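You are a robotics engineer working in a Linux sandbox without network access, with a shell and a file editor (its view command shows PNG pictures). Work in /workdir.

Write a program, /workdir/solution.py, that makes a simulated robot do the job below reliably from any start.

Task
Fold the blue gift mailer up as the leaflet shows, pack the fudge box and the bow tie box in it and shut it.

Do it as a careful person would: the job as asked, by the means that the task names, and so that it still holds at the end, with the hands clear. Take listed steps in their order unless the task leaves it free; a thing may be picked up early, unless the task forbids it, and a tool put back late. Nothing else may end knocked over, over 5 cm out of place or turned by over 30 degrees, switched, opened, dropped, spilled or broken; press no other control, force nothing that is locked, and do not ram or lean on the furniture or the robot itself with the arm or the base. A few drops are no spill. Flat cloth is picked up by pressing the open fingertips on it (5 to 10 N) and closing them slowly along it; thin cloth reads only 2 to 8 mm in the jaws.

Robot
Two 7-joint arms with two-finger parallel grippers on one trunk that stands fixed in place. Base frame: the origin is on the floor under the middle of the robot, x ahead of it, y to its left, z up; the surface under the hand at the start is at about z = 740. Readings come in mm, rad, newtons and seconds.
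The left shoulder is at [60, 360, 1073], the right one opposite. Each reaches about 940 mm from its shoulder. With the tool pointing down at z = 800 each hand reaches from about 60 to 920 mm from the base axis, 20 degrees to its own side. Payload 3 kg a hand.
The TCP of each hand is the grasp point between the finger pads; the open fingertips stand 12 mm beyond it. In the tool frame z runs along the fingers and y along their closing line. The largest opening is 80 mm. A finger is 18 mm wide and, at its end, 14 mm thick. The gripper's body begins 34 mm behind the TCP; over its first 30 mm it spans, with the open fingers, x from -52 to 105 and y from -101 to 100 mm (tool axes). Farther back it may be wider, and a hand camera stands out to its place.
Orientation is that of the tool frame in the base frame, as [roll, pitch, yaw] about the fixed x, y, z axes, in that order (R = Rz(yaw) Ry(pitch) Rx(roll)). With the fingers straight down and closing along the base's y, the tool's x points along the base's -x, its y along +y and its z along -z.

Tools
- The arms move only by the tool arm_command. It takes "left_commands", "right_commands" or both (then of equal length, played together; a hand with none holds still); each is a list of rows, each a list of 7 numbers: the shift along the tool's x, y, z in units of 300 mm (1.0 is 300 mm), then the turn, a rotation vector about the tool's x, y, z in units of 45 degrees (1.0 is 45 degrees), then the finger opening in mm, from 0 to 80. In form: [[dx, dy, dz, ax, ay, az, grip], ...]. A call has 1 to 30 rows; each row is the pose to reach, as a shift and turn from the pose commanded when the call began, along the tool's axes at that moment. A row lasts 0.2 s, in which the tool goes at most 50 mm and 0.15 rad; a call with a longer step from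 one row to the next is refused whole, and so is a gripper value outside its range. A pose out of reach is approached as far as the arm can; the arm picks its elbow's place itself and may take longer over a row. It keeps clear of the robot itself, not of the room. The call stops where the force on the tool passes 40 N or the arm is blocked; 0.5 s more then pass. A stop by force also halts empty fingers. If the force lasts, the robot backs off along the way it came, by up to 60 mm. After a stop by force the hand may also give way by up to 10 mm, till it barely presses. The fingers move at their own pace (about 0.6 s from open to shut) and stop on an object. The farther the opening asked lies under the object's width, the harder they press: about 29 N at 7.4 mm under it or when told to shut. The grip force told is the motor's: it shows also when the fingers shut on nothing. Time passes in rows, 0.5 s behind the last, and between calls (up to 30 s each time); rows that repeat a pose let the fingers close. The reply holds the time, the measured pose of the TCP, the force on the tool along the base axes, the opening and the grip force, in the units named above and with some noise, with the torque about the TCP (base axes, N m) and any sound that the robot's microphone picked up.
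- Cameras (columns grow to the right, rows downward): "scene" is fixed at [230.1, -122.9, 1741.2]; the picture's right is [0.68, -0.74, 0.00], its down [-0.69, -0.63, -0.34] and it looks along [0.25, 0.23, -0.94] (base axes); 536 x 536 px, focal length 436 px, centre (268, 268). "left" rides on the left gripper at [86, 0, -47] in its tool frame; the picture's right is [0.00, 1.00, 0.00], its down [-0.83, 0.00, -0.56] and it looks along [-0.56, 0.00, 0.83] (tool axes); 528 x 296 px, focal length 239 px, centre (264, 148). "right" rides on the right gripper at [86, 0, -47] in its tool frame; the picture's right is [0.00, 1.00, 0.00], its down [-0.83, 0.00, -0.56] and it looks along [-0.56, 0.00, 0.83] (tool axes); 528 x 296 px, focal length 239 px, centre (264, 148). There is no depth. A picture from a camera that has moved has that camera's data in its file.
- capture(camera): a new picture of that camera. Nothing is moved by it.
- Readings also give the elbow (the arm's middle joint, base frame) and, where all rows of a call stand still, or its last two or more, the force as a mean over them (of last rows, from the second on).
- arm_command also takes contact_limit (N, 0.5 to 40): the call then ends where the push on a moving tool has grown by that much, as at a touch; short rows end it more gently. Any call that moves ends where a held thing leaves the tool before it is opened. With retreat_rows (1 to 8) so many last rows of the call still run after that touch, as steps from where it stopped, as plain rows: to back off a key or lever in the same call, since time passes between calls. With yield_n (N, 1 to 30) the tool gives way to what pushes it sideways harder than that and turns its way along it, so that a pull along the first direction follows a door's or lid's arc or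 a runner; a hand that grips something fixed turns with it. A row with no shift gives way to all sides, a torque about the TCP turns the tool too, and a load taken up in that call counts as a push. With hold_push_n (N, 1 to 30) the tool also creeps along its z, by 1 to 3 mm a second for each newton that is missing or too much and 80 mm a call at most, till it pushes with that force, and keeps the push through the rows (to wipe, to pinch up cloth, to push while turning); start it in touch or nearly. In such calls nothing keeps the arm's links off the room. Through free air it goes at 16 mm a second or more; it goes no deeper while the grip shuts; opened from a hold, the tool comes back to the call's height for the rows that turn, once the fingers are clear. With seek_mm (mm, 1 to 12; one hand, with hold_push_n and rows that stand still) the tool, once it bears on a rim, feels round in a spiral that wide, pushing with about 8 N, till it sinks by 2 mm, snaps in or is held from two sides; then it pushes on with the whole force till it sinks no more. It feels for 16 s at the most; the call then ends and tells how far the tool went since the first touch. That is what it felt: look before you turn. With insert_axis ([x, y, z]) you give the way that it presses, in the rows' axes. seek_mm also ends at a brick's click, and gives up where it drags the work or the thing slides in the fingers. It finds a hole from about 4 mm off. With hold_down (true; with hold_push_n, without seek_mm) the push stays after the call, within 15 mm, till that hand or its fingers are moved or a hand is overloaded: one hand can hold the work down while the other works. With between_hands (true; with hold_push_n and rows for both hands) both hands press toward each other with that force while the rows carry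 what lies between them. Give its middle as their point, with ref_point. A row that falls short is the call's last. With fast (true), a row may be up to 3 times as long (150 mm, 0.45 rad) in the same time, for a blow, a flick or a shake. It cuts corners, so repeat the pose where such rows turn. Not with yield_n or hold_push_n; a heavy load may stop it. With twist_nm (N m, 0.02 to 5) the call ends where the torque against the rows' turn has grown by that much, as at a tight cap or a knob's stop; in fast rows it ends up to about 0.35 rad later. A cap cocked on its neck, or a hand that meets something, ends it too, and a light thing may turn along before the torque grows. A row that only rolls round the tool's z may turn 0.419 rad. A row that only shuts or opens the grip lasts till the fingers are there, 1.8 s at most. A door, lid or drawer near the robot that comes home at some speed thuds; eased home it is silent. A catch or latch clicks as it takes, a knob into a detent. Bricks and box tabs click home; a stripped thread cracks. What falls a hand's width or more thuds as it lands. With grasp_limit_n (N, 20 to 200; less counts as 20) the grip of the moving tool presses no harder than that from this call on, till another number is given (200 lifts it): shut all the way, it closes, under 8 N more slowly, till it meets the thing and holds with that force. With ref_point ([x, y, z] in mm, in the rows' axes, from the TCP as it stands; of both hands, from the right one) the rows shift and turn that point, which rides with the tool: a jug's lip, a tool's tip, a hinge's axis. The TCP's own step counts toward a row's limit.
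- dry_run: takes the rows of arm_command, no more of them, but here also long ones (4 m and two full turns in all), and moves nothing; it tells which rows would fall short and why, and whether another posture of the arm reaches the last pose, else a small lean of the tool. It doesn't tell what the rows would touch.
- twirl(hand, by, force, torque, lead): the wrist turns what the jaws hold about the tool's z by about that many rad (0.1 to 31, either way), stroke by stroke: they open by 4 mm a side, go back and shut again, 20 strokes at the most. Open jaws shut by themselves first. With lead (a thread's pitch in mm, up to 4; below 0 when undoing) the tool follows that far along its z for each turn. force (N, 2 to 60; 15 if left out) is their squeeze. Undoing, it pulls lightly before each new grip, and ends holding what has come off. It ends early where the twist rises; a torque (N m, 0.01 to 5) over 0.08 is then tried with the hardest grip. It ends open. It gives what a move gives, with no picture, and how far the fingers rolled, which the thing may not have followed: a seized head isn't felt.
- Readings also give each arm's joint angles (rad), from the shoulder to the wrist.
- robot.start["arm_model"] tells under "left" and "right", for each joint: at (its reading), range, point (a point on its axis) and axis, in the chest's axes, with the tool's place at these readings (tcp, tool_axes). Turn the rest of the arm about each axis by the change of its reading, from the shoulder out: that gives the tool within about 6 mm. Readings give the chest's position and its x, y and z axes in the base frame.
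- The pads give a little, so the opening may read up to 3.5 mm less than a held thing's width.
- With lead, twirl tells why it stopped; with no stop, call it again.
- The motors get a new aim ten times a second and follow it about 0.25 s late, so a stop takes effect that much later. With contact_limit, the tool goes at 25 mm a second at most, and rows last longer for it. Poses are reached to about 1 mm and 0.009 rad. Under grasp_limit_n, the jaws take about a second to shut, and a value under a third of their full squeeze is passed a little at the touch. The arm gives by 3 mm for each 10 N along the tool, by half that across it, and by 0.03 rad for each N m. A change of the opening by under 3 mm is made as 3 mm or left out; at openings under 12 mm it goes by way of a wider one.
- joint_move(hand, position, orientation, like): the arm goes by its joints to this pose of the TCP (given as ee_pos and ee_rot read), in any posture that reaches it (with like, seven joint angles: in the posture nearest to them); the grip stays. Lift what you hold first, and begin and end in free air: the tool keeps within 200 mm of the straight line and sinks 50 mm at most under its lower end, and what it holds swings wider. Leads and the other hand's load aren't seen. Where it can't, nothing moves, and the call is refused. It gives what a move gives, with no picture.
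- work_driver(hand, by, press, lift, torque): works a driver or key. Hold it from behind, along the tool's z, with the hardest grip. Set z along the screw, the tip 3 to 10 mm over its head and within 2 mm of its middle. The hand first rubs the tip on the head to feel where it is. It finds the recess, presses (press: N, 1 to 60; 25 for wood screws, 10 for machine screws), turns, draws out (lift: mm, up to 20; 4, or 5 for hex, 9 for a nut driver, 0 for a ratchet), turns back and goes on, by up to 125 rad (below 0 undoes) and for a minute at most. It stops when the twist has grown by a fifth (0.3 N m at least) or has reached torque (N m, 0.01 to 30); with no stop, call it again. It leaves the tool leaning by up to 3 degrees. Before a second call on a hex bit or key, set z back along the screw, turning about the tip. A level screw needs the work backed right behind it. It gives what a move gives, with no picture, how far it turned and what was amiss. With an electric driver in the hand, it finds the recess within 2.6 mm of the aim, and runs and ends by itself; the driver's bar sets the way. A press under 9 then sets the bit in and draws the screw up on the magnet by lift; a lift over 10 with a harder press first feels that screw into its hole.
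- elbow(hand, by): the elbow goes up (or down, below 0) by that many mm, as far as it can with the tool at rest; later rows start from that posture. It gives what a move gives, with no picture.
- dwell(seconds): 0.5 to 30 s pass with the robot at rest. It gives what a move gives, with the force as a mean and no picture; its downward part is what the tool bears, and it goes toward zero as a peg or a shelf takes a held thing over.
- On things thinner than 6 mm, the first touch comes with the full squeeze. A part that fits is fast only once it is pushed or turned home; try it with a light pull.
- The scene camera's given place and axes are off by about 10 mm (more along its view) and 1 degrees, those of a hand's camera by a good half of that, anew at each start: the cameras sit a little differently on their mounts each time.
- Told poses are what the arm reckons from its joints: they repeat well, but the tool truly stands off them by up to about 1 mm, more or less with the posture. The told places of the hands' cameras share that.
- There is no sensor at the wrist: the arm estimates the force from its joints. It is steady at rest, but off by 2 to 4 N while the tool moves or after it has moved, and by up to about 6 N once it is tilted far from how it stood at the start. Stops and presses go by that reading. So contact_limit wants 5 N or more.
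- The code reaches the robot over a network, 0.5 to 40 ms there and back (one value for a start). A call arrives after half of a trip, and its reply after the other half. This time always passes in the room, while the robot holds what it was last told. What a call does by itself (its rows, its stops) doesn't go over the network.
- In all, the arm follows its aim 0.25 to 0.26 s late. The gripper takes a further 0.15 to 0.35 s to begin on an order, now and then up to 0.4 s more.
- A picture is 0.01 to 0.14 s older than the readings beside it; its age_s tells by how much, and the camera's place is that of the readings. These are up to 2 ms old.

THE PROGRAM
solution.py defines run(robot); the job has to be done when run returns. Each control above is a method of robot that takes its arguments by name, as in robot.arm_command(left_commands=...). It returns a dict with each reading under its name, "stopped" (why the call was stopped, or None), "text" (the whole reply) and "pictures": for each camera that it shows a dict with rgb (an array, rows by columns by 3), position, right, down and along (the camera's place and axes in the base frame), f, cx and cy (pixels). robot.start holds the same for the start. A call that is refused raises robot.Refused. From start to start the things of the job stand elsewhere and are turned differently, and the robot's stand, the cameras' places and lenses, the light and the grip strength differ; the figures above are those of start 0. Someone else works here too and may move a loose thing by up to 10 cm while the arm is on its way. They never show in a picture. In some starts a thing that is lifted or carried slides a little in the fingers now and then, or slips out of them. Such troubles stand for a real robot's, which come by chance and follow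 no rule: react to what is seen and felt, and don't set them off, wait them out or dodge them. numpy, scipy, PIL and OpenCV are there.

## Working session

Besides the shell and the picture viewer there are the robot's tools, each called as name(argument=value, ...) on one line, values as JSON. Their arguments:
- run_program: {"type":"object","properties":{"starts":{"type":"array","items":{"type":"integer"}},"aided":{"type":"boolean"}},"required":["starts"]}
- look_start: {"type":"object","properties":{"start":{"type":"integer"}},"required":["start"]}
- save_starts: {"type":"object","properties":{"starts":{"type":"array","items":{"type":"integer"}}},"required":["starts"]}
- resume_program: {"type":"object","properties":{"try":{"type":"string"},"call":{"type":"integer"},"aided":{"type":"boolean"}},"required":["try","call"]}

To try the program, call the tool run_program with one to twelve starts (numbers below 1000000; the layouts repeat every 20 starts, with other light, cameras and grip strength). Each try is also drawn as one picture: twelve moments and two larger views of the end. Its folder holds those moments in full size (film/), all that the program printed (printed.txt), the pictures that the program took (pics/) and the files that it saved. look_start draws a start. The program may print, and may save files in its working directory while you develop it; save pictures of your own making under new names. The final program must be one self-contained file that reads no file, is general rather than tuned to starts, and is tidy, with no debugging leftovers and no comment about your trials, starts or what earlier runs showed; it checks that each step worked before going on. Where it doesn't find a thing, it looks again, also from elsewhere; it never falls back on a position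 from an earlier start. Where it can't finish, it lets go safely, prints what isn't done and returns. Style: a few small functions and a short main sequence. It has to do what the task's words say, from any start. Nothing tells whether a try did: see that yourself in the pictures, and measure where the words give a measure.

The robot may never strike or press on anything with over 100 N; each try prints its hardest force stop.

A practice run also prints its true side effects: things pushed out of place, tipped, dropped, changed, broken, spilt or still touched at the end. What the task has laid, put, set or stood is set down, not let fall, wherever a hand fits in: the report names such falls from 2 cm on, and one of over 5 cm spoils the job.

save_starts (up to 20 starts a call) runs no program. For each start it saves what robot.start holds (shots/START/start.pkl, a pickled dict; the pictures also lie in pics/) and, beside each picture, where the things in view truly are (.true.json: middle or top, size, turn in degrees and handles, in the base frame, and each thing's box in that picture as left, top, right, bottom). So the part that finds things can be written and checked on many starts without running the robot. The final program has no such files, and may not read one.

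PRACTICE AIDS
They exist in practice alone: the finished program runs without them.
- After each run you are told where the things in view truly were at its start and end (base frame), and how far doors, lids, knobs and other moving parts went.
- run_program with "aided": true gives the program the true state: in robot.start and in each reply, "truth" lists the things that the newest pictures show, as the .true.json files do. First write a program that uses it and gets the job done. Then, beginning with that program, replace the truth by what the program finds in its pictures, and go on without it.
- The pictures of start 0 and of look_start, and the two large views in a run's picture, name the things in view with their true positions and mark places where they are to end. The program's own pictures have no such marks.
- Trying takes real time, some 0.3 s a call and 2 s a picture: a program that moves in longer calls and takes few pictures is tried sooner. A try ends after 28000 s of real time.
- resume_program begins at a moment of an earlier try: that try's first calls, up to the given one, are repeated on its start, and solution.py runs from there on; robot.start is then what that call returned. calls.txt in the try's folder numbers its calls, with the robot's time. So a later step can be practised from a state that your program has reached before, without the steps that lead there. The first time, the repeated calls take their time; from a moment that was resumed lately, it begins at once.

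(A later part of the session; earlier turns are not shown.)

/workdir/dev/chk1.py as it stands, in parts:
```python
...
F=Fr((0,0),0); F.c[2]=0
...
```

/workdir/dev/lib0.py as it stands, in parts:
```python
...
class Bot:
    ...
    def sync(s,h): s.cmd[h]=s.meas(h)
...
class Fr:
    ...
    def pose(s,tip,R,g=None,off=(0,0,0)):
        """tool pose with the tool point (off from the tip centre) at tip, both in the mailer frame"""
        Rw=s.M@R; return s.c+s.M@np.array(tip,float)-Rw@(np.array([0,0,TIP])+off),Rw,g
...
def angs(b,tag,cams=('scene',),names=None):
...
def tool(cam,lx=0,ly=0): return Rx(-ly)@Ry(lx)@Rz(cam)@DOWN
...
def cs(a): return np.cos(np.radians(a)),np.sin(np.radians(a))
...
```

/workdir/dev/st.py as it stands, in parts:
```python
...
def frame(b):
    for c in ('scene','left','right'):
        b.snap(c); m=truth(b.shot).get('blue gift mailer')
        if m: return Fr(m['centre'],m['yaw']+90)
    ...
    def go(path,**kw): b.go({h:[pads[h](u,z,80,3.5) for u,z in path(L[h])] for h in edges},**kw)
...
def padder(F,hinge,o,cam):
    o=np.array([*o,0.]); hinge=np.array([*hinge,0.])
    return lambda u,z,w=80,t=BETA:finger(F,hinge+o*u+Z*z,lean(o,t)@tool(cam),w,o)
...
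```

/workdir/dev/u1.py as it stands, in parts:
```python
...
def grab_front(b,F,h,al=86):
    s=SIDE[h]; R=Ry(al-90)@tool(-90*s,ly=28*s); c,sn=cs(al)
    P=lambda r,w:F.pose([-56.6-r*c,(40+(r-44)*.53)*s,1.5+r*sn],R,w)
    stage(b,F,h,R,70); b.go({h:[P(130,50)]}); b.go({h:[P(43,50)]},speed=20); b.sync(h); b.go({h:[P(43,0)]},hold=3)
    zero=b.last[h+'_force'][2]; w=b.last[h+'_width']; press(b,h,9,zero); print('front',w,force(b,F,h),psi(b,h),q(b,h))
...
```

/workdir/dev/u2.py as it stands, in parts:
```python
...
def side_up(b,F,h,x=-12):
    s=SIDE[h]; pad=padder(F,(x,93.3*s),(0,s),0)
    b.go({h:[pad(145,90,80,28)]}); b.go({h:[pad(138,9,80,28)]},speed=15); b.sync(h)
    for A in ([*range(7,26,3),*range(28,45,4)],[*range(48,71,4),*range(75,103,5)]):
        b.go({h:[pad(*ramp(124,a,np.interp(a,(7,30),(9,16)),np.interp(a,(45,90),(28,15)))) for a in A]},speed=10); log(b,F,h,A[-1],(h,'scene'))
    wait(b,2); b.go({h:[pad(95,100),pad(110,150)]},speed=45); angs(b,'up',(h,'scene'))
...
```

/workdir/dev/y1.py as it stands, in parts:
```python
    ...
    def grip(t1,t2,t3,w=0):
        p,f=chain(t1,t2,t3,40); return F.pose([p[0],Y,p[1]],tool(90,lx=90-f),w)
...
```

```bash
cd /workdir; cat dev/u4.py; cat dev/model.py; cat dev/mute.py
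```

```text
def f1(b):
    h='right'; F=frame(b); pad=padder(F,(56.6,25),(1,0),90); L=228.9
    b.go({h:[F.pose([150,-120,220],tool(0),80),pad(L,200)]}); calm(b,h); b.go({h:[pad(L-10,80)]},speed=25); b.sync(h)
    b.go({h:[pad(*arc(L,a,18)) for a in range(27,76,3)]},speed=15)
    b.go({h:[pad(*face_path(210,a,np.interp(a,(75,120),(15,0)))) for a in [*range(80,145,4),147]]},speed=20); wait(b,4); log(b,F,h,151,(h,'scene'))
    b.mv(h,b.cmd[h][0]+140*Z,speed=140,fast=True,hold=1); angs(b,'f1',(h,'scene'))
    b.go({h:[F.pose([0,-40,290],tool(90),40),F.pose([-130,0,200],tool(0),40)]})
def f2(b):
    h='right'; F=frame(b); L=62.8; R=tool(0,lx=-15)
    def pad(u,z,*_): return F.pose([-56.6-u,0,max(z,6.7)],R,40,off=(-9,0,0))
    b.go({h:[pad(L+8,100)]}); calm(b,h); b.go({h:[pad(L+8,26)]},speed=25); b.sync(h); b.go({h:[pad(L+4,7)]},speed=5)
    b.go({h:[pad(*arc(L,a,10)) for a in np.linspace(14,75,10)]},speed=7); log(b,F,h,75,(h,))
    b.go({h:[pad(*face_path(52,a,15)) for a in (90,100,110,120,130,140)]},speed=7); log(b,F,h,140,(h,))
    for a in (144,):
        b.go({h:[pad(*face_path(52,a,15))]},speed=3); log(b,F,h,a,(h,))
        if np.linalg.norm(force(b,F,h))>9: break
    wait(b,4)
    b.go({h:[pad(*face_path(52,a,15)) for a in (125,100,80)]+[pad(28,55),pad(38,100)]},speed=25); angs(b,'f2',(h,))
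    b.go({h:[F.pose([-60,-220,230],tool(0),80)]}); unhold(b,F,'left'); angs(b,'f',('scene',))
def grab_flap(b,F,h,al,want=10):
    P=lambda r,w:flap_pose(F,h,al,r,w); R=tool(-90*SIDE[h],ly=25*SIDE[h])
    stage(b,F,h,R,55,60); b.go({h:[F.pose([70,190*SIDE[h],290],R,60),P(260,60)]}); b.go({h:[P(RF,60)]},speed=20); b.sync(h); b.go({h:[P(RF,0)]},hold=3)
    print('flap',b.last[h+'_width'],psi(b,h),q(b,h)); b.zero=np.array(b.last[h+'_force']); bear(b,h,want)
def drop_flap(b,F,h):
    p,R=b.cmd[h]; b.mv(h,p+3*Z,speed=3); b.mv(h,g=50,hold=2); b.mv(h,p-70*R[:,2],speed=25); b.go({h:[F.pose([70,200*SIDE[h],290],tool(-90*SIDE[h],ly=25*SIDE[h]))]}); stage(b,F,h,tool(0),55,40)
def ears(b,F,h,fw,bw):
    s=SIDE[h]; R=tool(90*s,ly=60*s); B=lambda pt,w=80:ball(F,pt,R,w,(1,0,0))
    stage(b,F,h,R,0); b.go({h:[B([86,185*s,70])]}); print(psi(b,h),q(b,h))
    b.go({h:[B([86,128*s,28])]},speed=20); b.sync(h)
    b.go({h:[B(earpt(s,1,p,bw+np.interp(p,(0,30,90,135),(0,4,0,-4)),np.interp(p,(50,120),(38,25))),np.interp(p,(30,90),(80,30))) for p in range(0,146,10)]},speed=8); wait(b,4); log(b,F,h,'B',(h,'scene'))
    b.go({h:[B(earpt(s,1,p,bw,28),30) for p in (110,80)]+[B([10,170*s,40],30),B([-82,170*s,40]),B([-82,128*s,28])]},speed=30); angs(b,'',(h,'scene'))
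    b.go({h:[B(earpt(s,-1,p,fw+np.interp(p,(0,30,90,135),(0,4,0,-4)),np.interp(p,(60,130),(38,28)))) for p in range(0,146,10)]},speed=8); wait(b,4); log(b,F,h,'F',(h,'scene'))
    b.go({h:[B(earpt(s,-1,p,fw,30)) for p in (110,80)]+[B([-30,170*s,50])]},speed=30); stage(b,F,h,tool(0),55); angs(b,'',('scene',h))
def ang(b,n): return now(b,'blue gift mailer '+n) if 0 else now(b,n)
def e1(b,h='right'): F=frame(b); grab_flap(b,F,OTHER[h],84); F=frame(b); ears(b,F,h,now(b,'front wall'),84); drop_flap(b,F,OTHER[h])
def e2(b): e1(b,'left')
def rs(b,h='right'):
    F=frame(b); grab_flap(b,F,OTHER[h],84)
    if h=='right': swing(b,F,OTHER[h],84,72); bear(b,OTHER[h],10)
    b.F=F; side_up(b,frame(b),h)
def roll(b,F,h,x=-22):
    s=SIDE[h]; S=lambda k:straddle(F,s,x,*k)
    K=np.array([(190,85,240,56),(140,112,196,62),(88,118,138,48),(62,104,108,40),(54,87,96,42),(54,62,95.5,36),(62,42,95.5,28),(72,33,95.5,26)],float)
    b.go({h:[S(K[0]+(0,65,0,65)),S(K[0])]},speed=30); b.sync(h)
    for i in range(1,len(K)):
        b.go({h:[S(k) for k in np.linspace(K[i-1],K[i],4)[1:]]},speed=8 if i>2 else 15,turn=.08)
        if i==4: swing(b,b.F,OTHER[h],72 if h=='right' else 84,92); bear(b,OTHER[h],10)
        if i>3: log(b,F,h,i,(h,'scene'))
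    b.go({h:[F.pose([x,88.5*s,28],tool(0),15)]},speed=3,hold=2)
    b.go({h:[F.pose([x,89.8*s,27],tool(0),10)]},speed=3,hold=3); print(b.last[h+'_width'],b.last[h+'_grasp_force'],end=''); log(b,F,h,'w10',(h,'scene'))
    for i in range(8):
        b.mv(h,b.cmd[h][0]-2.5*Z,speed=1.5,hold=1); heard=b.last.get('heard'); print(F.loc(b,h),b.last[h+'_width'],end=''); log(b,F,h,'dn',(h,))
        if heard or b.last[h+'_force'][2]>28: break
    b.mv(h,b.meas(h)[0]+3*Z,speed=3); b.mv(h,g=40,hold=3); angs(b,'out',(h,'scene')); b.mv(h,b.cmd[h][0]+90*Z,speed=20)
def rr(b,h='right'):
    b.F=getattr(b,'F',None) or frame(b); b.zero=getattr(b,'zero',np.zeros(3)); b.grip[OTHER[h]]=0; F=frame(b); roll(b,F,h); stage(b,F,h,tool(0),55); swing(b,b.F,OTHER[h],92,86); drop_flap(b,F,OTHER[h]); angs(b,'',('scene',))
def ls(b): rs(b,'left')
def lr(b): rr(b,'left')

def w2(b):
    h='right'; F=frame(b); hold2(b,F,'left',15,40,76,tool(0),14,0,60)
    b.go({h:[wing_pose(F,bw=a,l=min(a*.4,6)) for a in range(4,57,4)]},speed=12); log(b,F,h,56,(h,))
    b.go({h:[wing_pose(F,bw=56,l=6,a=a) for a in range(62,-7,-6)]},speed=12,turn=.1); wait(b,3); log(b,F,h,'flat',(h,'scene')); print(q(b,h),psi(b,h))
    b.go({h:[wing_pose(F,bw=a,l=0,a=5) for a in (50,44,38)]},speed=20)
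    b.mv(h,g=30,hold=2); b.go({h:[wing_pose(F,bw=38,a=5,r=75,w=30)]},speed=20); angs(b,'w',('scene','left'))
    b.mv(h,b.cmd[h][0]+F.M@[-30,-60,100]); stage(b,F,h,tool(0),55,100); lift(b,'left',[0,60,110]); F=frame(b); stage(b,F,'left',tool(-90,ly=23),65,0); hold(b,F,'left',0,178,76,16); angs(b,'w',('scene',))
def e1(b,h='right'): F=frame(b); grab_front(b,F,OTHER[h],83); F=frame(b); ears(b,F,h,83,now(b,'back wall')); drop_front(b,F,OTHER[h])
def rs(b,h='right'): F=frame(b); grab_front(b,F,OTHER[h],80); side_up(b,frame(b),h)

def ears(b,F,h,fw,bw):
    s=SIDE[h]; R=tool(90*s,ly=60*s); B=lambda pt,w=80:ball(F,pt,R,w,(1,0,0))
    stage(b,F,h,R,0); b.go({h:[B([-82,185*s,70])]}); print(psi(b,h),q(b,h))
    b.go({h:[B([-82,128*s,28])]},speed=20); b.sync(h)
    b.go({h:[B(earpt(s,-1,p,fw,np.interp(p,(60,130),(38,28)))) for p in range(0,141,10)]},speed=8); wait(b,4); log(b,F,h,'F',(h,))
    b.go({h:[B(earpt(s,-1,p,fw,30)) for p in (110,80)]+[B([-30,165*s,40]),B([88,165*s,40]),B([88,128*s,28])]},speed=25); angs(b,'',(h,))
    P=lambda p,w:B(earpt(s,1,p,bw+np.interp(p,(0,30,90,135),(0,6,0,-6)),np.interp(p,(50,120),(38,25))),w)
    b.go({h:[P(p,np.interp(p,(20,90),(80,34))) for p in range(0,91,10)]+[P(100,w) for w in (26,18,10,4)]},speed=6,hold=2); log(b,F,h,'B',(h,))
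    b.go({h:[P(p,4) for p in range(110,141,10)]},speed=8); wait(b,4); log(b,F,h,'B',(h,))
    b.go({h:[B(earpt(s,1,p,bw,28),4) for p in (110,80)]+[B([20,170*s,50],4)]},speed=30); stage(b,F,h,tool(0),55); angs(b,'',('scene',))
def roll(b,F,h,x=-14):
    s=SIDE[h]; S=lambda k:straddle(F,s,x,*k)
    K=np.array([(190,85,240,56),(140,112,196,62),(88,118,138,48),(62,104,108,40),(54,87,96,42),(54,62,95.5,36),(62,42,95.5,28),(72,33,95.5,26)],float)
    b.go({h:[S(K[0]+(0,65,0,65)),S(K[0])]},speed=30); b.sync(h)
    for i in range(1,len(K)):
        b.go({h:[S(k) for k in np.linspace(K[i-1],K[i],4)[1:]]},speed=8 if i>2 else 15,turn=.08)
        if i==3: swing(b,b.F,OTHER[h],88,95); bear(b,OTHER[h],10)
        if i>3: log(b,F,h,i,(h,'scene'))
    b.go({h:[F.pose([x,88.5*s,28],tool(0),15)]},speed=3,hold=2)
    b.go({h:[F.pose([x,89.8*s,27],tool(0),10)]},speed=3,hold=3); print(b.last[h+'_width'],b.last[h+'_grasp_force'],end=''); log(b,F,h,'w10',(h,'scene'))
def palm(b,F,h,most=28):
    for i in range(9):
        b.mv(h,b.cmd[h][0]-2.5*Z,speed=1.5,hold=1); heard=b.last.get('heard')
        if heard or b.last[h+'_force'][2]>most: break
    print(F.loc(b,h),b.last[h+'_width'],end=''); log(b,F,h,'palm',(h,'scene')); return heard
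def rr(b,h='right'): b.grip[OTHER[h]]=0; F=frame(b); roll(b,F,h)
def rc(b,h='right'):
    o=OTHER[h]; F=frame(b); b.grip[o]=0; b.mv(h,g=7,hold=3); print(b.last[h+'_width'],b.last[h+'_grasp_force'])
    p,R=b.cmd[o]; b.mv(o,p+3*Z,g=40,hold=3); b.mv(o,p-130*R[:,2],speed=25); R=tool(180,lx=35); stage(b,F,o,R,55,130)
    P=lambda x,z=48:F.pose([x,-20*SIDE[o],z],R,0)
    b.go({o:[P(140,150),P(95)]}); log(b,F,h,'w',(h,'scene')); b.sync(o)
    for xx in (74,68,64):
        b.go({o:[P(xx)]},speed=3,hold=1); log(b,F,h,xx,(o,h,'scene'))
    b.mv(h,g=9,hold=2)
    if not palm(b,F,h): b.mv(h,g=12,hold=2); palm(b,F,h,31)
    b.go({o:[P(95),P(140,150)]}); b.mv(h,b.meas(h)[0]+3*Z,speed=3); b.mv(h,g=40,hold=3); angs(b,'out',(h,'scene')); b.mv(h,b.cmd[h][0]+90*Z,speed=20)
    stage(b,F,h,tool(0),55); stage(b,F,o,tool(0),55)

def rs(b,h='right'):
    F=frame(b); grab_flap(b,F,OTHER[h],now(b,'back wall')); swing(b,F,OTHER[h],round(now(b,'back wall')+.7*now(b,'lid')),86); bear(b,OTHER[h],10); side_up(b,frame(b),h)
def rr(b,h='right'):
    b.zero=getattr(b,'zero',np.zeros(3)); b.grip[OTHER[h]]=0; F=b.F=frame(b); roll(b,F,h)
def rc(b,h='right'):
    o=OTHER[h]; F=frame(b); b.grip[o]=0; b.mv(h,g=8,hold=3); print(b.last[h+'_width'],b.last[h+'_grasp_force']); ok=palm(b,F,h,24)
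    if not ok: b.mv(h,g=12,hold=2); ok=b.last.get('heard') or palm(b,F,h,30)
    if not ok:
        b.mv(h,b.cmd[h][0]+5*Z,speed=2); b.mv(h,g=7,hold=3); drop_flap(b,F,o); F=frame(b); grab_front(b,F,o,82); tilt_front(b,F,o,10); log(b,F,h,'tilt',(h,'scene'))
        ok=palm(b,F,h,26)
        if not ok: b.mv(h,g=12,hold=2); ok=b.last.get('heard') or palm(b,F,h,31)
        drop_front(b,F,o)
    else: swing(b,F,o,94,88); drop_flap(b,F,o)
    b.mv(h,b.meas(h)[0]+3*Z,speed=3); b.mv(h,g=40,hold=3); b.mv(h,b.cmd[h][0]+90*Z,speed=20); stage(b,F,h,tool(0),55); angs(b,'out',(h,'scene'))
def ls(b): rs(b,'left')
def lr(b): rr(b,'left')
def lc(b): rc(b,'left')
def rs(b,h='right'):
    F=frame(b); a=now(b,'back wall') or (59 if h=='right' else 88); grab_flap(b,F,OTHER[h],a); swing(b,F,OTHER[h],a,88); bear(b,OTHER[h],10); side_up(b,frame(b),h)
import numpy as np
from scipy.spatial.transform import Rotation as Rot
from scipy.spatial import cKDTree, ConvexHull
def mir(p): return [(x,-y) for x,y in p]
def flipx(p): return [(-x,y) for x,y in p]
def sym(p): return p+mir(p)[::-1]
EAR=[(58.5,89.8),(58.5,138),(60.5,140),(102,140),(115.5,117),(117.5,89.8)]
WING=[(121.5,82),(127,97),(134,108),(146,120),(168,134),(204,134),(221,82)]
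PAN={'floor':(None,None,None,sym([(-56.6,93.3),(56.6,93.3)])),
 'fw':('floor',(-56.6,0),(0,1),sym([(-56.6,89.8),(-119.4,89.8)])),
 'bw':('floor',(56.6,0),(0,-1),sym([(56.6,89.8),(119.4,89.8)])),
 'l':('bw',(119.4,0),(0,-1),sym([(119.4,82),(228.8,82)])),
 'tf':('l',(228.8,0),(0,-1),sym([(228.8,76),(265,76),(279,70),(285.5,56)]))}
for s,n,f in((1,'l',lambda p:p),(-1,'r',mir)):
    PAN[n+'fe']=('fw',(0,89.8*s),(s,0),f(flipx(EAR))); PAN[n+'be']=('bw',(0,89.8*s),(s,0),f(EAR))
    PAN[n+'lw']=('l',(0,82*s),(s,0),f(WING))
    PAN[n+'ow']=('floor',(0,93.3*s),(s,0),f([(-57.5,93.3),(57.5,93.3),(57.5,156.2),(-57.5,156.2)]))
    PAN[n+'wt']=(n+'ow',(0,156.2*s),(s,0),f([(-54,156.2),(54,156.2),(54,163.2),(-54,163.2)]))
    PAN[n+'iw']=(n+'wt',(0,163.2*s),(s,0),f([(-53.5,163.2),(53.5,163.2),(50.5,223),(-50.5,223)]))
def frames(A):
    T={}
    for n,(par,piv,ax,poly) in PAN.items():
        if par is None: T[n]=(np.eye(3),np.zeros(3)); continue
        R=Rot.from_rotvec(np.radians(A.get(n,0))*np.array([*ax,0.])).as_matrix(); p=np.array([*piv,1.5])
        R0,t0=T[par]; T[n]=(R0@R,R0@(p-R@p)+t0)
    return T
def polys(A):
    T=frames(A); return {n:np.array([(x,y,1.5) for x,y in PAN[n][3]])@T[n][0].T+T[n][1] for n in PAN}
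def fill(P,step=3):
    out=[]
    for i in range(1,len(P)-1):
        a,b,c=P[0],P[i],P[i+1]; k=int(max(np.linalg.norm(b-a),np.linalg.norm(c-a),np.linalg.norm(c-b))/step)+1
        u,v=np.meshgrid(np.arange(k+1)/k,np.arange(k+1)/k); m=u+v<=1+1e-9
        out.append(a+u[m][:,None]*(b-a)+v[m][:,None]*(c-a))
    return np.vstack(out)
def boxpts(*sl):
    return np.array([(x,y,z) for (x0,x1,y0,y1,z) in sl for x in (x0,x1) for y in (y0,y1)],float)
def hand(w):
    h=w/2; P={}
    for s,n in((1,'f+'),(-1,'f-')):
        P[n]=boxpts((-9,9,s*h,s*(h+14),12),(-9,9,s*h,s*(h+14),-7),(-10.5,10.5,s*h,s*(h+26),-25),(-10.5,10.5,s*h,s*(h+26),-34))
    P['body']=boxpts((-20,20,-95,95,-34),(-30,30,-102,102,-55),(-32,32,-102,102,-100))
    P['block']=boxpts((-52,-26,-19,19,-46),(-52,-26,-19,19,-90))
    P['cam']=np.array([(x,y,z) for x,z in((72,-58),(90,-43),(108,-68),(90,-84)) for y in(-18,18)],float)
    P['strut']=np.array([(x,y,z) for x,z in((30,-92),(30,-106),(84,-68),(84,-80)) for y in(-6,6)],float)
    P['wrist']=np.array([(r*np.cos(a),r*np.sin(a),z) for r,z in((45,-100),(48,-190),(58,-200),(58,-300)) for a in np.arange(12)*np.pi/6])
    return P
_c={}
def hulls(w):
    w=round(w)
    if w not in _c:
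        _c[w]={}
        for n,p in hand(w).items():
            H=ConvexHull(p); _c[w][n]=(H.equations,np.vstack([fill(p[t],5) for t in H.simplices]))
    return _c[w]
def dist(pose,pts):
    """approx signed distance of each hand part to points"""
    p,R,w=pose; q=(pts-p)@R
    return {n:(q@E[:,:3].T+E[:,3]).max(1).min() for n,(E,_) in hulls(w).items()}
def report(pose,A=None,other=None,lim=6):
    p,R,w=pose; out=[]
    for n,v in hand(w).items():
        z=(v@R.T+p)[:,2].min()
        if z<lim: out.append(f'{n}/table {z:.0f}')
    if A is not None:
        for k,P in polys(A).items():
            for n,d in dist(pose,fill(P)).items():
                if d-1.5<lim and P[:,2].max()>3: out.append(f'{n}/{k} {d-1.5:.0f}')
    if other is not None:
        for k,(_,S) in hulls(other[2]).items():
            for n,d in dist(pose,S@other[1].T+other[0]).items():
                if d<lim+6: out.append(f'{n}/H.{k} {d:.0f}')
    return out
MUTE={'lwt'}
```

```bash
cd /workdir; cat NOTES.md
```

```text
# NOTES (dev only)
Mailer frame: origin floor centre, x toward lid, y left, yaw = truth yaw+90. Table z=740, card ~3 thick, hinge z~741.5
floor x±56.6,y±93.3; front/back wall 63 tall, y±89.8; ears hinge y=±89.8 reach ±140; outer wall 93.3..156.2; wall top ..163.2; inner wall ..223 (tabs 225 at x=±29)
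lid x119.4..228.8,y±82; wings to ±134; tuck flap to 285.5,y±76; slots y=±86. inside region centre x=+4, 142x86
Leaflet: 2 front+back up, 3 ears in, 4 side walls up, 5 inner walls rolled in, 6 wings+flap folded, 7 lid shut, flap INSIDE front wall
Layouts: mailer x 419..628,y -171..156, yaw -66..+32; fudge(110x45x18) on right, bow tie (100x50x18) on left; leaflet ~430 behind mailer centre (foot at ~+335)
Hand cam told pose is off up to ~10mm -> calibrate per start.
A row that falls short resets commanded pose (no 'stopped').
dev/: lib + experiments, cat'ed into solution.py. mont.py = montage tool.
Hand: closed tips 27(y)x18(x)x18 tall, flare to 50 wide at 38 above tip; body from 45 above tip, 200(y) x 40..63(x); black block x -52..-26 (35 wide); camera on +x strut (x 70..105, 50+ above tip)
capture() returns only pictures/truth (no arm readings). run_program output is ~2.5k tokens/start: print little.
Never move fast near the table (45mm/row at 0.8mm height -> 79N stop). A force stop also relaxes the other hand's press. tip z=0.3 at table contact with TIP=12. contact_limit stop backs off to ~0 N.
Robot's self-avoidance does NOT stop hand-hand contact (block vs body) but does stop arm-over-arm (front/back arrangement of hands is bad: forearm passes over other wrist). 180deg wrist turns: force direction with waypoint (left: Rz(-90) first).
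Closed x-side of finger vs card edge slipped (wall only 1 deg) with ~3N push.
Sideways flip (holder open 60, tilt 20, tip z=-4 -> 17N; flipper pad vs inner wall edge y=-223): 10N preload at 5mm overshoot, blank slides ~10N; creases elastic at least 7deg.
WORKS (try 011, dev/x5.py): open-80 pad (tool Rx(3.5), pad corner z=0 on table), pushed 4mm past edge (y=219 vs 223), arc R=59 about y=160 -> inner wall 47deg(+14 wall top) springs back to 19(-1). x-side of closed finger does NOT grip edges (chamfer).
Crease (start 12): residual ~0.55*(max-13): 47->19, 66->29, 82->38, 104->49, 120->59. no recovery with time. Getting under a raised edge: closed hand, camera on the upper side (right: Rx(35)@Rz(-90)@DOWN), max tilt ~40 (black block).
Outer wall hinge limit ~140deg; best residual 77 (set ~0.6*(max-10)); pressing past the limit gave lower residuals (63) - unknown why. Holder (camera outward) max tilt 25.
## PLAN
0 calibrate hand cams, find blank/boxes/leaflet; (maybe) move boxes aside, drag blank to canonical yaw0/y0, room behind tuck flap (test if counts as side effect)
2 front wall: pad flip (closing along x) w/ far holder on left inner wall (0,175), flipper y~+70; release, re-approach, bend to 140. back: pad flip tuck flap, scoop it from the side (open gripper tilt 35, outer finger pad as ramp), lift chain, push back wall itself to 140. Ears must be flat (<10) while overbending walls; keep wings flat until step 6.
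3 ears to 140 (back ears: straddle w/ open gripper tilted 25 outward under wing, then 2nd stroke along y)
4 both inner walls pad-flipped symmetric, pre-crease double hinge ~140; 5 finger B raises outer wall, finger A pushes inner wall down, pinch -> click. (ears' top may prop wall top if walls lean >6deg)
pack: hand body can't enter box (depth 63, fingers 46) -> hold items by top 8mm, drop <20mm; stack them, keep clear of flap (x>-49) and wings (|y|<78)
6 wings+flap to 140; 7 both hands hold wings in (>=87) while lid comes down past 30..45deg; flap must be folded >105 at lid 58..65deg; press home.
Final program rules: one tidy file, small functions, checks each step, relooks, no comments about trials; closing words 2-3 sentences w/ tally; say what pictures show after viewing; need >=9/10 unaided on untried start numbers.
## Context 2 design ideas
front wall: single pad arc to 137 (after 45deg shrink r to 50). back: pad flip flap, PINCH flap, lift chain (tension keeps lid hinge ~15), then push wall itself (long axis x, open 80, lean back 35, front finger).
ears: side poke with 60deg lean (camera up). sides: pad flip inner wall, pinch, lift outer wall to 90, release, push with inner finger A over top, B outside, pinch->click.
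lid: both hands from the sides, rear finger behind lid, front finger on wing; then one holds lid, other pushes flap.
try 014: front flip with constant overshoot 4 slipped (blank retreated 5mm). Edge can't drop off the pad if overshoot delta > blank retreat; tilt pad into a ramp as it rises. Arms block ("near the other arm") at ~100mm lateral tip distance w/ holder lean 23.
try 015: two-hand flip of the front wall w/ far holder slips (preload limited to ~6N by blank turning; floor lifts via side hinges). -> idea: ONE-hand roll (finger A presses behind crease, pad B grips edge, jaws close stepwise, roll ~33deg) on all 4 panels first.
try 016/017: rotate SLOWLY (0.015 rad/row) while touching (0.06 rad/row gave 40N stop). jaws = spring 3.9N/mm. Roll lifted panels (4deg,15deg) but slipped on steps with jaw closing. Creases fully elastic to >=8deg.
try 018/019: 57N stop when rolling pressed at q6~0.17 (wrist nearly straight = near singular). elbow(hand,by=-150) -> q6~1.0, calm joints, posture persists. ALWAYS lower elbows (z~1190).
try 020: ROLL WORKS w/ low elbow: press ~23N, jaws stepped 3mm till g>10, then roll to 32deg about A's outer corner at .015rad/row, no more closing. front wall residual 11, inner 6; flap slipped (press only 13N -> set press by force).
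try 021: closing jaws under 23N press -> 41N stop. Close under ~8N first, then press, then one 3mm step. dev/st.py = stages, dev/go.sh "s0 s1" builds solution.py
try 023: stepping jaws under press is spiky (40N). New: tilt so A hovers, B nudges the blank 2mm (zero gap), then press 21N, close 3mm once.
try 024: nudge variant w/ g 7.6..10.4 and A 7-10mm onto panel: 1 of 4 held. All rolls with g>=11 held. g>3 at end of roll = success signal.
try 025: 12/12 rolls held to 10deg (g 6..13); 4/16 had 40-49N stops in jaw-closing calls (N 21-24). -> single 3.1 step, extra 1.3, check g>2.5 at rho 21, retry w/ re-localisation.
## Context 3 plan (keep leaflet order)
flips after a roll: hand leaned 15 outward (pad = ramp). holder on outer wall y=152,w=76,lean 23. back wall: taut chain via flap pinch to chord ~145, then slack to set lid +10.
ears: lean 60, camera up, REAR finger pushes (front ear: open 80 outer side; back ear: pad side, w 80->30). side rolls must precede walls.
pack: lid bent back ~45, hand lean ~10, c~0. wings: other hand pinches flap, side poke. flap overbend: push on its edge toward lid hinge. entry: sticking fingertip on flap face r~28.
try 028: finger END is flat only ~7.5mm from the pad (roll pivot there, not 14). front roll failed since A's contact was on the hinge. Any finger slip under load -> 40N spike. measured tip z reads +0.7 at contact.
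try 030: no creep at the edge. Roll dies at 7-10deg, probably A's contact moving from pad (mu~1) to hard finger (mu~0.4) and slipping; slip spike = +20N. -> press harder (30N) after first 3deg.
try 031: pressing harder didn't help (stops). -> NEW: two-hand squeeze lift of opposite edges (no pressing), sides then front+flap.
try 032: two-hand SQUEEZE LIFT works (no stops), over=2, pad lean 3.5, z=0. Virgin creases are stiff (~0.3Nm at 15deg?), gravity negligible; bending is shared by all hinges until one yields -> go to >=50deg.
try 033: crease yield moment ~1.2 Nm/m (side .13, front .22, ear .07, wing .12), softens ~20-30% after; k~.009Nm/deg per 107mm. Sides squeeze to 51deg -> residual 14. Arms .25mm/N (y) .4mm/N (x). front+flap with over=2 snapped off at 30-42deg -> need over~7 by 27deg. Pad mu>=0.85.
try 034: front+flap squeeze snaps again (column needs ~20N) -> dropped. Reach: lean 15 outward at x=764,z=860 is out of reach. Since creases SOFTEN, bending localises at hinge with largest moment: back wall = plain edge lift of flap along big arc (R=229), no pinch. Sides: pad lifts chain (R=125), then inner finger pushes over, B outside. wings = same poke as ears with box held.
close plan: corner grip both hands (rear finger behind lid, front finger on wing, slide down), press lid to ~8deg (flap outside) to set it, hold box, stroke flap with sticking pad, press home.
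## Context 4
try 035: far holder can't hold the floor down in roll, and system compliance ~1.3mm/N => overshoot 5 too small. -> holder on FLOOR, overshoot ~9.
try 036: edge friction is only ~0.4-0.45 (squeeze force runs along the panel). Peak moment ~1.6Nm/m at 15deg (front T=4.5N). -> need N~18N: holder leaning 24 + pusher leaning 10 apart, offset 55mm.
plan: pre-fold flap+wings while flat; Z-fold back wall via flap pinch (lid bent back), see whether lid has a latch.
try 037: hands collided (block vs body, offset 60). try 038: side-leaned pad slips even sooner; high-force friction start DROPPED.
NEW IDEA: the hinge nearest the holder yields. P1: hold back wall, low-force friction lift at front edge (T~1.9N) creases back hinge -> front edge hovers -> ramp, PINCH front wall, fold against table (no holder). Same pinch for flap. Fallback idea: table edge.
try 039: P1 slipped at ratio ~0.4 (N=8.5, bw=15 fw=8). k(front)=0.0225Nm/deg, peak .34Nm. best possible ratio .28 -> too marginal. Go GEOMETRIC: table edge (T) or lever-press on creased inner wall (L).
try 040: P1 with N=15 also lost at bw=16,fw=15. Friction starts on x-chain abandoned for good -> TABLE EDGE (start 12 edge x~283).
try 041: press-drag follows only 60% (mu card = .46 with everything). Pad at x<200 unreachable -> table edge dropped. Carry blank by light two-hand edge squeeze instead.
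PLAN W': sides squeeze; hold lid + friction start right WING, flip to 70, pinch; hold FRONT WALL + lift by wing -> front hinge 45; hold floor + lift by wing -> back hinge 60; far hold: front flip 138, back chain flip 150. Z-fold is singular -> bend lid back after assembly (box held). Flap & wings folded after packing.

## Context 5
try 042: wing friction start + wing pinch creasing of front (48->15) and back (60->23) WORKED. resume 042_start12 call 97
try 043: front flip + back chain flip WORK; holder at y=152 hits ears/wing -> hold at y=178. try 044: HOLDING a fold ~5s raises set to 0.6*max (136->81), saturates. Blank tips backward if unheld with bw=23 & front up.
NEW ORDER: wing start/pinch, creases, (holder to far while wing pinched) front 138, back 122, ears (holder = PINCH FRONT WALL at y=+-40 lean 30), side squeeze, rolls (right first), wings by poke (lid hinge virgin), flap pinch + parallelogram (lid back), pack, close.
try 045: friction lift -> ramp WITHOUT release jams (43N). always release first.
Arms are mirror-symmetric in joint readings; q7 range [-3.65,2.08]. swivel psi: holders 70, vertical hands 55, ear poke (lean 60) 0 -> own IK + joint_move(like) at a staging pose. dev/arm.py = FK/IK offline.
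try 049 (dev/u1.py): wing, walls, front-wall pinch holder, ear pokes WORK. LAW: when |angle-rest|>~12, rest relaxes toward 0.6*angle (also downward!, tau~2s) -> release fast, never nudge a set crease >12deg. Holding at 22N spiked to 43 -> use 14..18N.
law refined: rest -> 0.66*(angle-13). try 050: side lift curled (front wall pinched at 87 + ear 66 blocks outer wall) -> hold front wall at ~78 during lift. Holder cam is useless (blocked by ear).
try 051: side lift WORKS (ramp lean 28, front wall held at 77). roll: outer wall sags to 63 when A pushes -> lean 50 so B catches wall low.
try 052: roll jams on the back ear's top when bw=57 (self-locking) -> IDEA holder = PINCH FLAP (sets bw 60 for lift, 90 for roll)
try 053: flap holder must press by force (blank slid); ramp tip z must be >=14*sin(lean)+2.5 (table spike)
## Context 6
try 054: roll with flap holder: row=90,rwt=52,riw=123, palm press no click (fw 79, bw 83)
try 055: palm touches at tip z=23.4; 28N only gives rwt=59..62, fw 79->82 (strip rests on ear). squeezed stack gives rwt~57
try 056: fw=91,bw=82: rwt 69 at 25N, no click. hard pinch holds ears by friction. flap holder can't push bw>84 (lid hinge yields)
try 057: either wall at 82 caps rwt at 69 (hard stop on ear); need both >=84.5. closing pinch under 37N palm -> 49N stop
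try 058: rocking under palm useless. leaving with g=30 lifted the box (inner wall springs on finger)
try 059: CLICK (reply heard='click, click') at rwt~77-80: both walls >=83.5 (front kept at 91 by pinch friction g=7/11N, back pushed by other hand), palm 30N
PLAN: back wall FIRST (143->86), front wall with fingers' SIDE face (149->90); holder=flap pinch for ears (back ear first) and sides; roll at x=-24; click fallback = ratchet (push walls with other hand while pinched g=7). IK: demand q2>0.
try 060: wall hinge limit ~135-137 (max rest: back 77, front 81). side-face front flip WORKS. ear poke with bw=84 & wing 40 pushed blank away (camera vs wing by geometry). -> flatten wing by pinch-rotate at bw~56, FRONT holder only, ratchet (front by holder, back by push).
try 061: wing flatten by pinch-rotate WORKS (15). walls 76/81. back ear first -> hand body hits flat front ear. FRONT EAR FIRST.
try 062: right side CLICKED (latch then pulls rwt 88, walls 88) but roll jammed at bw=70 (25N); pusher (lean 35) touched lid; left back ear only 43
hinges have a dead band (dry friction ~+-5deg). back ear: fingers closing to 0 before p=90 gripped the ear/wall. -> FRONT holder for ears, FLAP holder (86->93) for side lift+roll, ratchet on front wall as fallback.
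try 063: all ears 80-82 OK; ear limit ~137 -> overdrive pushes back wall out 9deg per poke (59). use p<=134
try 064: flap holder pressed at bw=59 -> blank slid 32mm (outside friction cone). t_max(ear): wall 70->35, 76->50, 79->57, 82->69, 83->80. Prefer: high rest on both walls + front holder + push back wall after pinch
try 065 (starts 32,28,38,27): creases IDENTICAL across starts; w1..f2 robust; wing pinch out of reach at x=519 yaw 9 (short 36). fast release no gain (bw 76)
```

```bash
cd /workdir
grep dwell runs/066*/calls.txt | tail -12; cat runs/066*/printed.txt | tail -32 | cut -c1-220
```

```text
90 133.3 s dwell
102 153.1 s dwell
109 161.1 s dwell
123 183.9 s dwell
129 198.6 s dwell
140 217.8 s dwell
154 243.6 s dwell
160 257.5 s dwell
171 276.1 s dwell
183 289.9 s dwell
200 312.4 s dwell
204 315.7 s dwell
front 2.9 [ 3.2 -0.2  7.8] 55 [-0.77, 1.08, 1.06, 2.46, -1.88, 0.39, 0.16]
[ 1.7  2.  -2.1] [-0.1 -0.  -0.1] [ 4.4 -0.9  6.6]F ([463.0, 2.0, 742.0], -92.0, 0) bw=74 fw=82 lbe=-1 lfe=-1 l=1 rbe=-1 rfe=140
[-0.   1.4 -1. ] [-0.2 -0.2 -0.3] [ 3.9 -1.4  7.1]B ([463.0, 2.0, 741.0], -92.0, 0) bw=66 fw=83 lbe=-1 lfe=-1 rbe=102 rfe=80 rlw=15
[-0.   1.3 -2.2] [-0.2 -0.3 -0.2] [ 3.8 -1.4  7.2]B ([463.0, 2.0, 742.0], -92.0, 0) bw=63 fw=83 lfe=-1 l=1 rbe=133 rfe=80 rlw=15
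 ([462.0, 2.0, 742.0], -92.0, 0) bw=63 fw=83 lbe=-1 lfe=-1 l=1 rbe=76 rfe=80
END e1 t 217.8
front 2.9 [0.8 0.2 6.8] 72 [-0.89, 1.33, 1.15, 2.5, -1.99, 0.66, 0.18]
[ 2.5  0.3 -0.7] [ 0.   0.4 -0.2] [-0.5 -0.2  6.5]F ([462.0, 1.0, 741.0], -92.0, 0) bw=63 fw=83 lbe=-1 lfe=142 rbe=76 rfe=80
[-1.1  1.3 -0.7] [-0.3 -0.4  0.3] [-0.5 -0.   6.5]B ([462.0, 1.0, 741.0], -92.0, 0) bw=66 fw=83 lbe=104 lfe=82 rbe=76 rfe=80
[-0.9  2.  -1.8] [-0.2 -0.2  0.1] [-0.5  0.1  6.7]B ([462.0, 1.0, 741.0], -92.0, 0) bw=65 fw=83 lbe=133 lfe=82 rbe=76 rfe=80
 ([462.0, 1.0, 741.0], -92.0, 0) bw=65 fw=83 lbe=76 lfe=82 rbe=76 rfe=80 rlw=15
END e2 t 276.1
p [(7.9, 3.3, 2.9), (6.2, 4.6, 2.2)] 48 [(9.8, 6.7, 3.1), (7.7, 7.5, 2.2)]  ([463.0, 2.0, 741.0], -92.0, 0) fw=81 lbe=76 lfe=82 liw=35 rbe=76 rfe=80 riw=37 rlw=15 rwt=10
sq ([463.0, 2.0, 742.0], -92.0, 0) fw=81 lbe=76 lfe=82 liw=14 rbe=76 rfe=80 riw=14 rlw=15
END sq t 289.9
front 2.9 [1.5 0.8 7.1] 56 [-0.79, 1.1, 1.07, 2.47, -1.96, 0.42, 0.2]
[ 0.3 -0.2 -0.7] [-0.1 -0.1 -0.3] [1.3 2.4 7.2]44 ([463.0, 2.0, 742.0], -92.0, 0) bw=65 fw=81 lbe=76 lfe=82 liw=14 rbe=76 rfe=80 riw=29 rlw=15 row=26 rwt=10
[0.1 0.4 0.1] [-0.4  0.1 -0.6] [1.6 1.5 7.5]100 ([463.0, 2.0, 742.0], -92.0, 0) bw=65 fw=81 lbe=76 lfe=82 rbe=88 rfe=89 riw=26 rlw=15 row=87 rwt=8
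up ([463.0, 2.0, 741.0], -92.0, 0) bw=65 fw=81 lbe=76 lfe=82 rbe=76 rfe=80 riw=16 rlw=15 row=45 rwt=1
END rs t 315.7
[-0.   0.6  1.2] [ 1.5 -0.2  1.1] [0.2 0.4 6.5]5 ([463.0, 2.0, 741.0], -92.0, 0) bw=65 fw=91 lbe=76 lfe=82 liw=14 rfe=90 riw=69 rlw=15 row=90 rwt=48
[-0.6  2.3 22.8] [1.4 1.2 9.7] [0.5 0.1 6.1]6 ([463.0, 2.0, 741.0], -92.0, 0) bw=65 fw=91 lbe=76 lfe=82 liw=14 rfe=90 riw=102 rlw=15 row=89 rwt=34
SHORT right [ 1.6  6.2 14.3] 0.02 [-1.5, 10.5, 31.8] [-0.719, 1.056, 1.197, 2.351, -1.424, 0.895, 1.524]
every row is in reach
halted
```

View /workdir/start0/pics/000_scene.png

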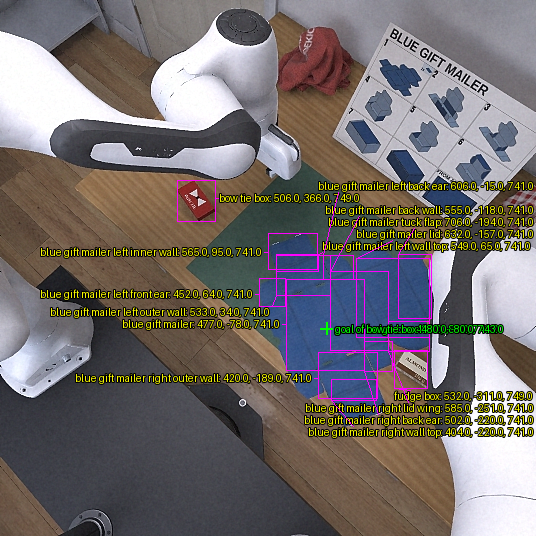

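```bash
cd /workdir; cat > dev/u6.py <<'E'
def nudge(b,F,h,to):
    s=SIDE[h]; pad=padder(F,(56.6,35*s),(1,0),90*s if 0 else 0); R=tool(0,lx=0)
    P=lambda a,r=210:F.pose([56.6+r*cs(a)[0]+1.5,40*s,1.5+r*cs(a)[1]],R,40,off=(9,0,0))
    b.go({h:[F.pose([170,170*s,260],R,40),P(57,250),P(57)]}); b.sync(h)
    for t in to:
        b.go({h:[P(a) for a in np.linspace(70,t,4)]},speed=20); angs(b,f'n{t}',('scene',)); b.go({h:[P(70)]},speed=30); angs(b,'',('scene',))
    b.go({h:[P(68,260),F.pose([0,220*s,260],R,80)]})
def rs(b,h='right'): F=frame(b); grab_front(b,F,OTHER[h],81); F=frame(b); nudge(b,F,h,(80,84,88,92,96))
E
dev/go.sh "rs" "dev/u1.py dev/u2.py dev/u3.py dev/u4.py dev/u5.py dev/u6.py dev/mute.py"
```

```text
(no output)
```

resume_program(try="066_start12", call=183, aided=true)

```text
start 12: the program ran to its end; ended at 321 s after 31 calls; force stops 0; side effects: post box front is still touched; picture: runs/067_start12/film.png
truly, at the start (base frame, mm): blue gift mailer middle [453.0, 1.0, 741.0], turned -92.0 degrees; fudge box middle [481.0, -343.0, 749.0], turned 102.0 degrees; blue gift mailer inside top [457.0, 1.0, 743.0], turned -92.0 degrees; bow tie box middle [493.0, 328.0, 749.0], turned 135.0 degrees; blue gift mailer left inner wall middle [459.0, 195.0, 741.0], turned to 0.0 degrees (shut 90.0, open 0.0); blue gift mailer left back ear middle [543.0, 114.0, 741.0], turned to 0.0 degrees (shut 90.0, open 0.0); blue gift mailer left wall top middle [458.0, 161.0, 741.0], turned to 0.0 degrees (shut 90.0, open 0.0); blue gift mailer left outer wall middle [457.0, 126.0, 741.0], turned to -0.0 degrees (shut 90.0, open 0.0); blue gift mailer right inner wall middle [448.0, -193.0, 741.0], turned to 0.0 degrees (shut 90.0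, open 0.0); blue gift mailer left lid wing middle [631.0, 101.0, 741.0], turned to 0.0 degrees (shut 90.0, open 0.0); blue gift mailer right lid wing middle [625.0, -109.0, 741.0], turned to 0.0 degrees (shut 90.0, open 0.0); blue gift mailer right back ear middle [537.0, -116.0, 741.0], turned to 0.0 degrees (shut 90.0, open 0.0); blue gift mailer right wall top middle [449.0, -159.0, 741.0], turned to 0.0 degrees (shut 90.0, open 0.0); blue gift mailer right outer wall middle [450.0, -124.0, 741.0], turned to -0.0 degrees (shut 90.0, open 0.0); blue gift mailer left front ear middle [370.0, 118.0, 741.0], turned to -0.0 degrees (shut 90.0, open 0.0); blue gift mailer back wall middle [541.0, -1.0, 741.0], turned to -0.0 degrees (shut 90.0, open 0.0)
truly, at the end (base frame, mm): blue gift mailer middle [462.0, 3.0, 742.0], turned -92.0 degrees; fudge box middle [481.0, -343.0, 749.0], turned 102.0 degrees; blue gift mailer inside top [466.0, 3.0, 743.0], turned -92.0 degrees; bow tie box middle [493.0, 328.0, 749.0], turned 135.0 degrees; blue gift mailer front wall middle [400.0, 5.0, 772.0], turned to 80.8 degrees (shut 90.0, open 0.0); blue gift mailer left front ear middle [428.0, 98.0, 775.0], turned to 81.8 degrees (shut 90.0, open 0.0); blue gift mailer left outer wall middle [466.0, 128.0, 742.0], turned to 0.1 degrees (shut 90.0, open 0.0); blue gift mailer left back ear middle [505.0, 97.0, 777.0], turned to 76.7 degrees (shut 90.0, open 0.0); blue gift mailer back wall middle [526.0, 1.0, 772.0], turned to 75.8 degrees (shut 90.0, open 0.0); blue gift mailer left wall top middle [467.0, 163.0, 742.0], turned to -0.6 degrees (shut 90.0, open 0.0); blue gift mailer right front ear middle [422.0, -90.0, 775.0], turned to 80.0 degrees (shut 90.0, open 0.0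); blue gift mailer lid middle [546.0, 0.0, 856.0], turned to 1.3 degrees (shut 90.0, open 0.0); blue gift mailer left inner wall middle [469.0, 196.0, 749.0], turned to 14.0 degrees (shut 90.0, open 0.0); blue gift mailer left lid wing middle [550.0, 105.0, 856.0], turned to 0.2 degrees (shut 90.0, open 0.0); blue gift mailer right back ear middle [499.0, -94.0, 777.0], turned to 76.0 degrees (shut 90.0, open 0.0); blue gift mailer right outer wall middle [458.0, -122.0, 742.0], turned to 0.1 degrees (shut 90.0, open 0.0)
truly, parts that move: blue gift mailer left inner wall turns from 90 (shut) to 0 (open) degrees: 0 at the start, 0 to 35.8 on the way, 14 at the end; blue gift mailer left back ear turns from 90 (shut) to 0 (open) degrees: 0 at the start, -1.2 to 134 on the way, 76.7 at the end; blue gift mailer left wall top turns from 90 (shut) to 0 (open) degrees: 0 at the start, -0.6 to 10.7 on the way, -0.6 at the end; blue gift mailer left outer wall turns from 90 (shut) to 0 (open) degrees: -0 at the start, -0 to 0.2 on the way, 0.1 at the end; blue gift mailer right inner wall turns from 90 (shut) to 0 (open) degrees: 0 at the start, 0 to 36.1 on the way, 14.6 at the end; blue gift mailer left lid wing turns from 90 (shut) to 0 (open) degrees: 0 at the start, 0 to 0.2 on the way, 0.2 at the end; blue gift mailer right lid wing turns from 90 (shut) to 0 (open) degrees: 0 at the start, 0 to 15.4 on the way, 15.4 at the end; blue gift mailer right back ear turns from 90 (shut) to 0 (open) degrees: 0 at the start, -1.2 to 133.6 on the way, 76 at the end
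front 2.9 [1.7 0.5 8.1] 57 [-0.79, 1.11, 1.08, 2.48, -1.97, 0.44, 0.21]
n80 ([462.0, 3.0, 742.0], -92.0, 0) bw=80 fw=81 lbe=77 lfe=82 liw=14 rfe=80 rlw=15 tf=1
 ([462.0, 3.0, 742.0], -92.0, 0) bw=76 fw=81 lbe=77 lfe=82 liw=14 rfe=80 rlw=15 tf=1
n84 ([462.0, 3.0, 742.0], -92.0, 0) bw=84 fw=81 lbe=77 lfe=82 liw=14 l=1 rfe=80 rlw=15 tf=1
 ([462.0, 3.0, 742.0], -92.0, 0) bw=76 fw=81 lbe=77 lfe=82 liw=14 l=1 rfe=80 rlw=15 tf=1
n88 ([462.0, 3.0, 742.0], -92.0, 0) bw=87 fw=81 lbe=77 lfe=82 liw=14 l=1 rfe=80 rlw=15 tf=1
 ([462.0, 3.0, 742.0], -92.0, 0) bw=76 fw=81 lbe=77 lfe=82 liw=14 l=1 rfe=80 rlw=15 tf=1
n92 ([462.0, 3.0, 742.0], -92.0, 0) bw=90 fw=81 lbe=77 lfe=82 liw=14 l=1 rfe=80 rlw=15 tf=1
 ([462.0, 3.0, 741.0], -92.0, 0) bw=76 fw=81 lbe=77 lfe=82 liw=14 l=1 rfe=80 rlw=15 tf=1
n96 ([462.0, 3.0, 743.0], -92.0, 1) bw=92 fw=82 lbe=77 lfe=82 liw=14 l=3 rfe=80 rlw=15 tf=1
 ([462.0, 3.0, 742.0], -92.0, 0) bw=76 fw=81 lbe=77 lfe=82 liw=14 l=1 rfe=80 rlw=15 tf=1
END rs t 320.7
```

```bash
cd /workdir
cat > dev/u6.py <<'E'
def nudge(b,F,h,to=86):
    s=SIDE[h]; R=tool(0)
    P=lambda a,r=210:F.pose([56.6+r*cs(a)[0]+1.5,40*s,1.5+r*cs(a)[1]],R,40,off=(9,0,0))
    b.go({h:[F.pose([170,170*s,260],R,40),P(57,250),P(57)]}); b.sync(h)
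    b.go({h:[P(a) for a in (66,76,to,70)]},speed=25); b.go({h:[P(68,260),F.pose([0,220*s,260],R,80)]})
def rs(b,h='right'):
    F=frame(b); grab_front(b,F,OTHER[h],81 if h=='right' else 88); F=frame(b)
    if h=='right': nudge(b,F,h)
    side_up(b,F,h)
def up(b): b.grip['left']=0; side_up(b,frame(b),'right')
E
grep dwell runs/067*/calls.txt | tail -1; dev/go.sh "up rr rc ls lr lc" "dev/u1.py dev/u2.py dev/u3.py dev/u4.py dev/u5.py dev/u6.py dev/mute.py"
```

```text
214 320.7 s dwell
```

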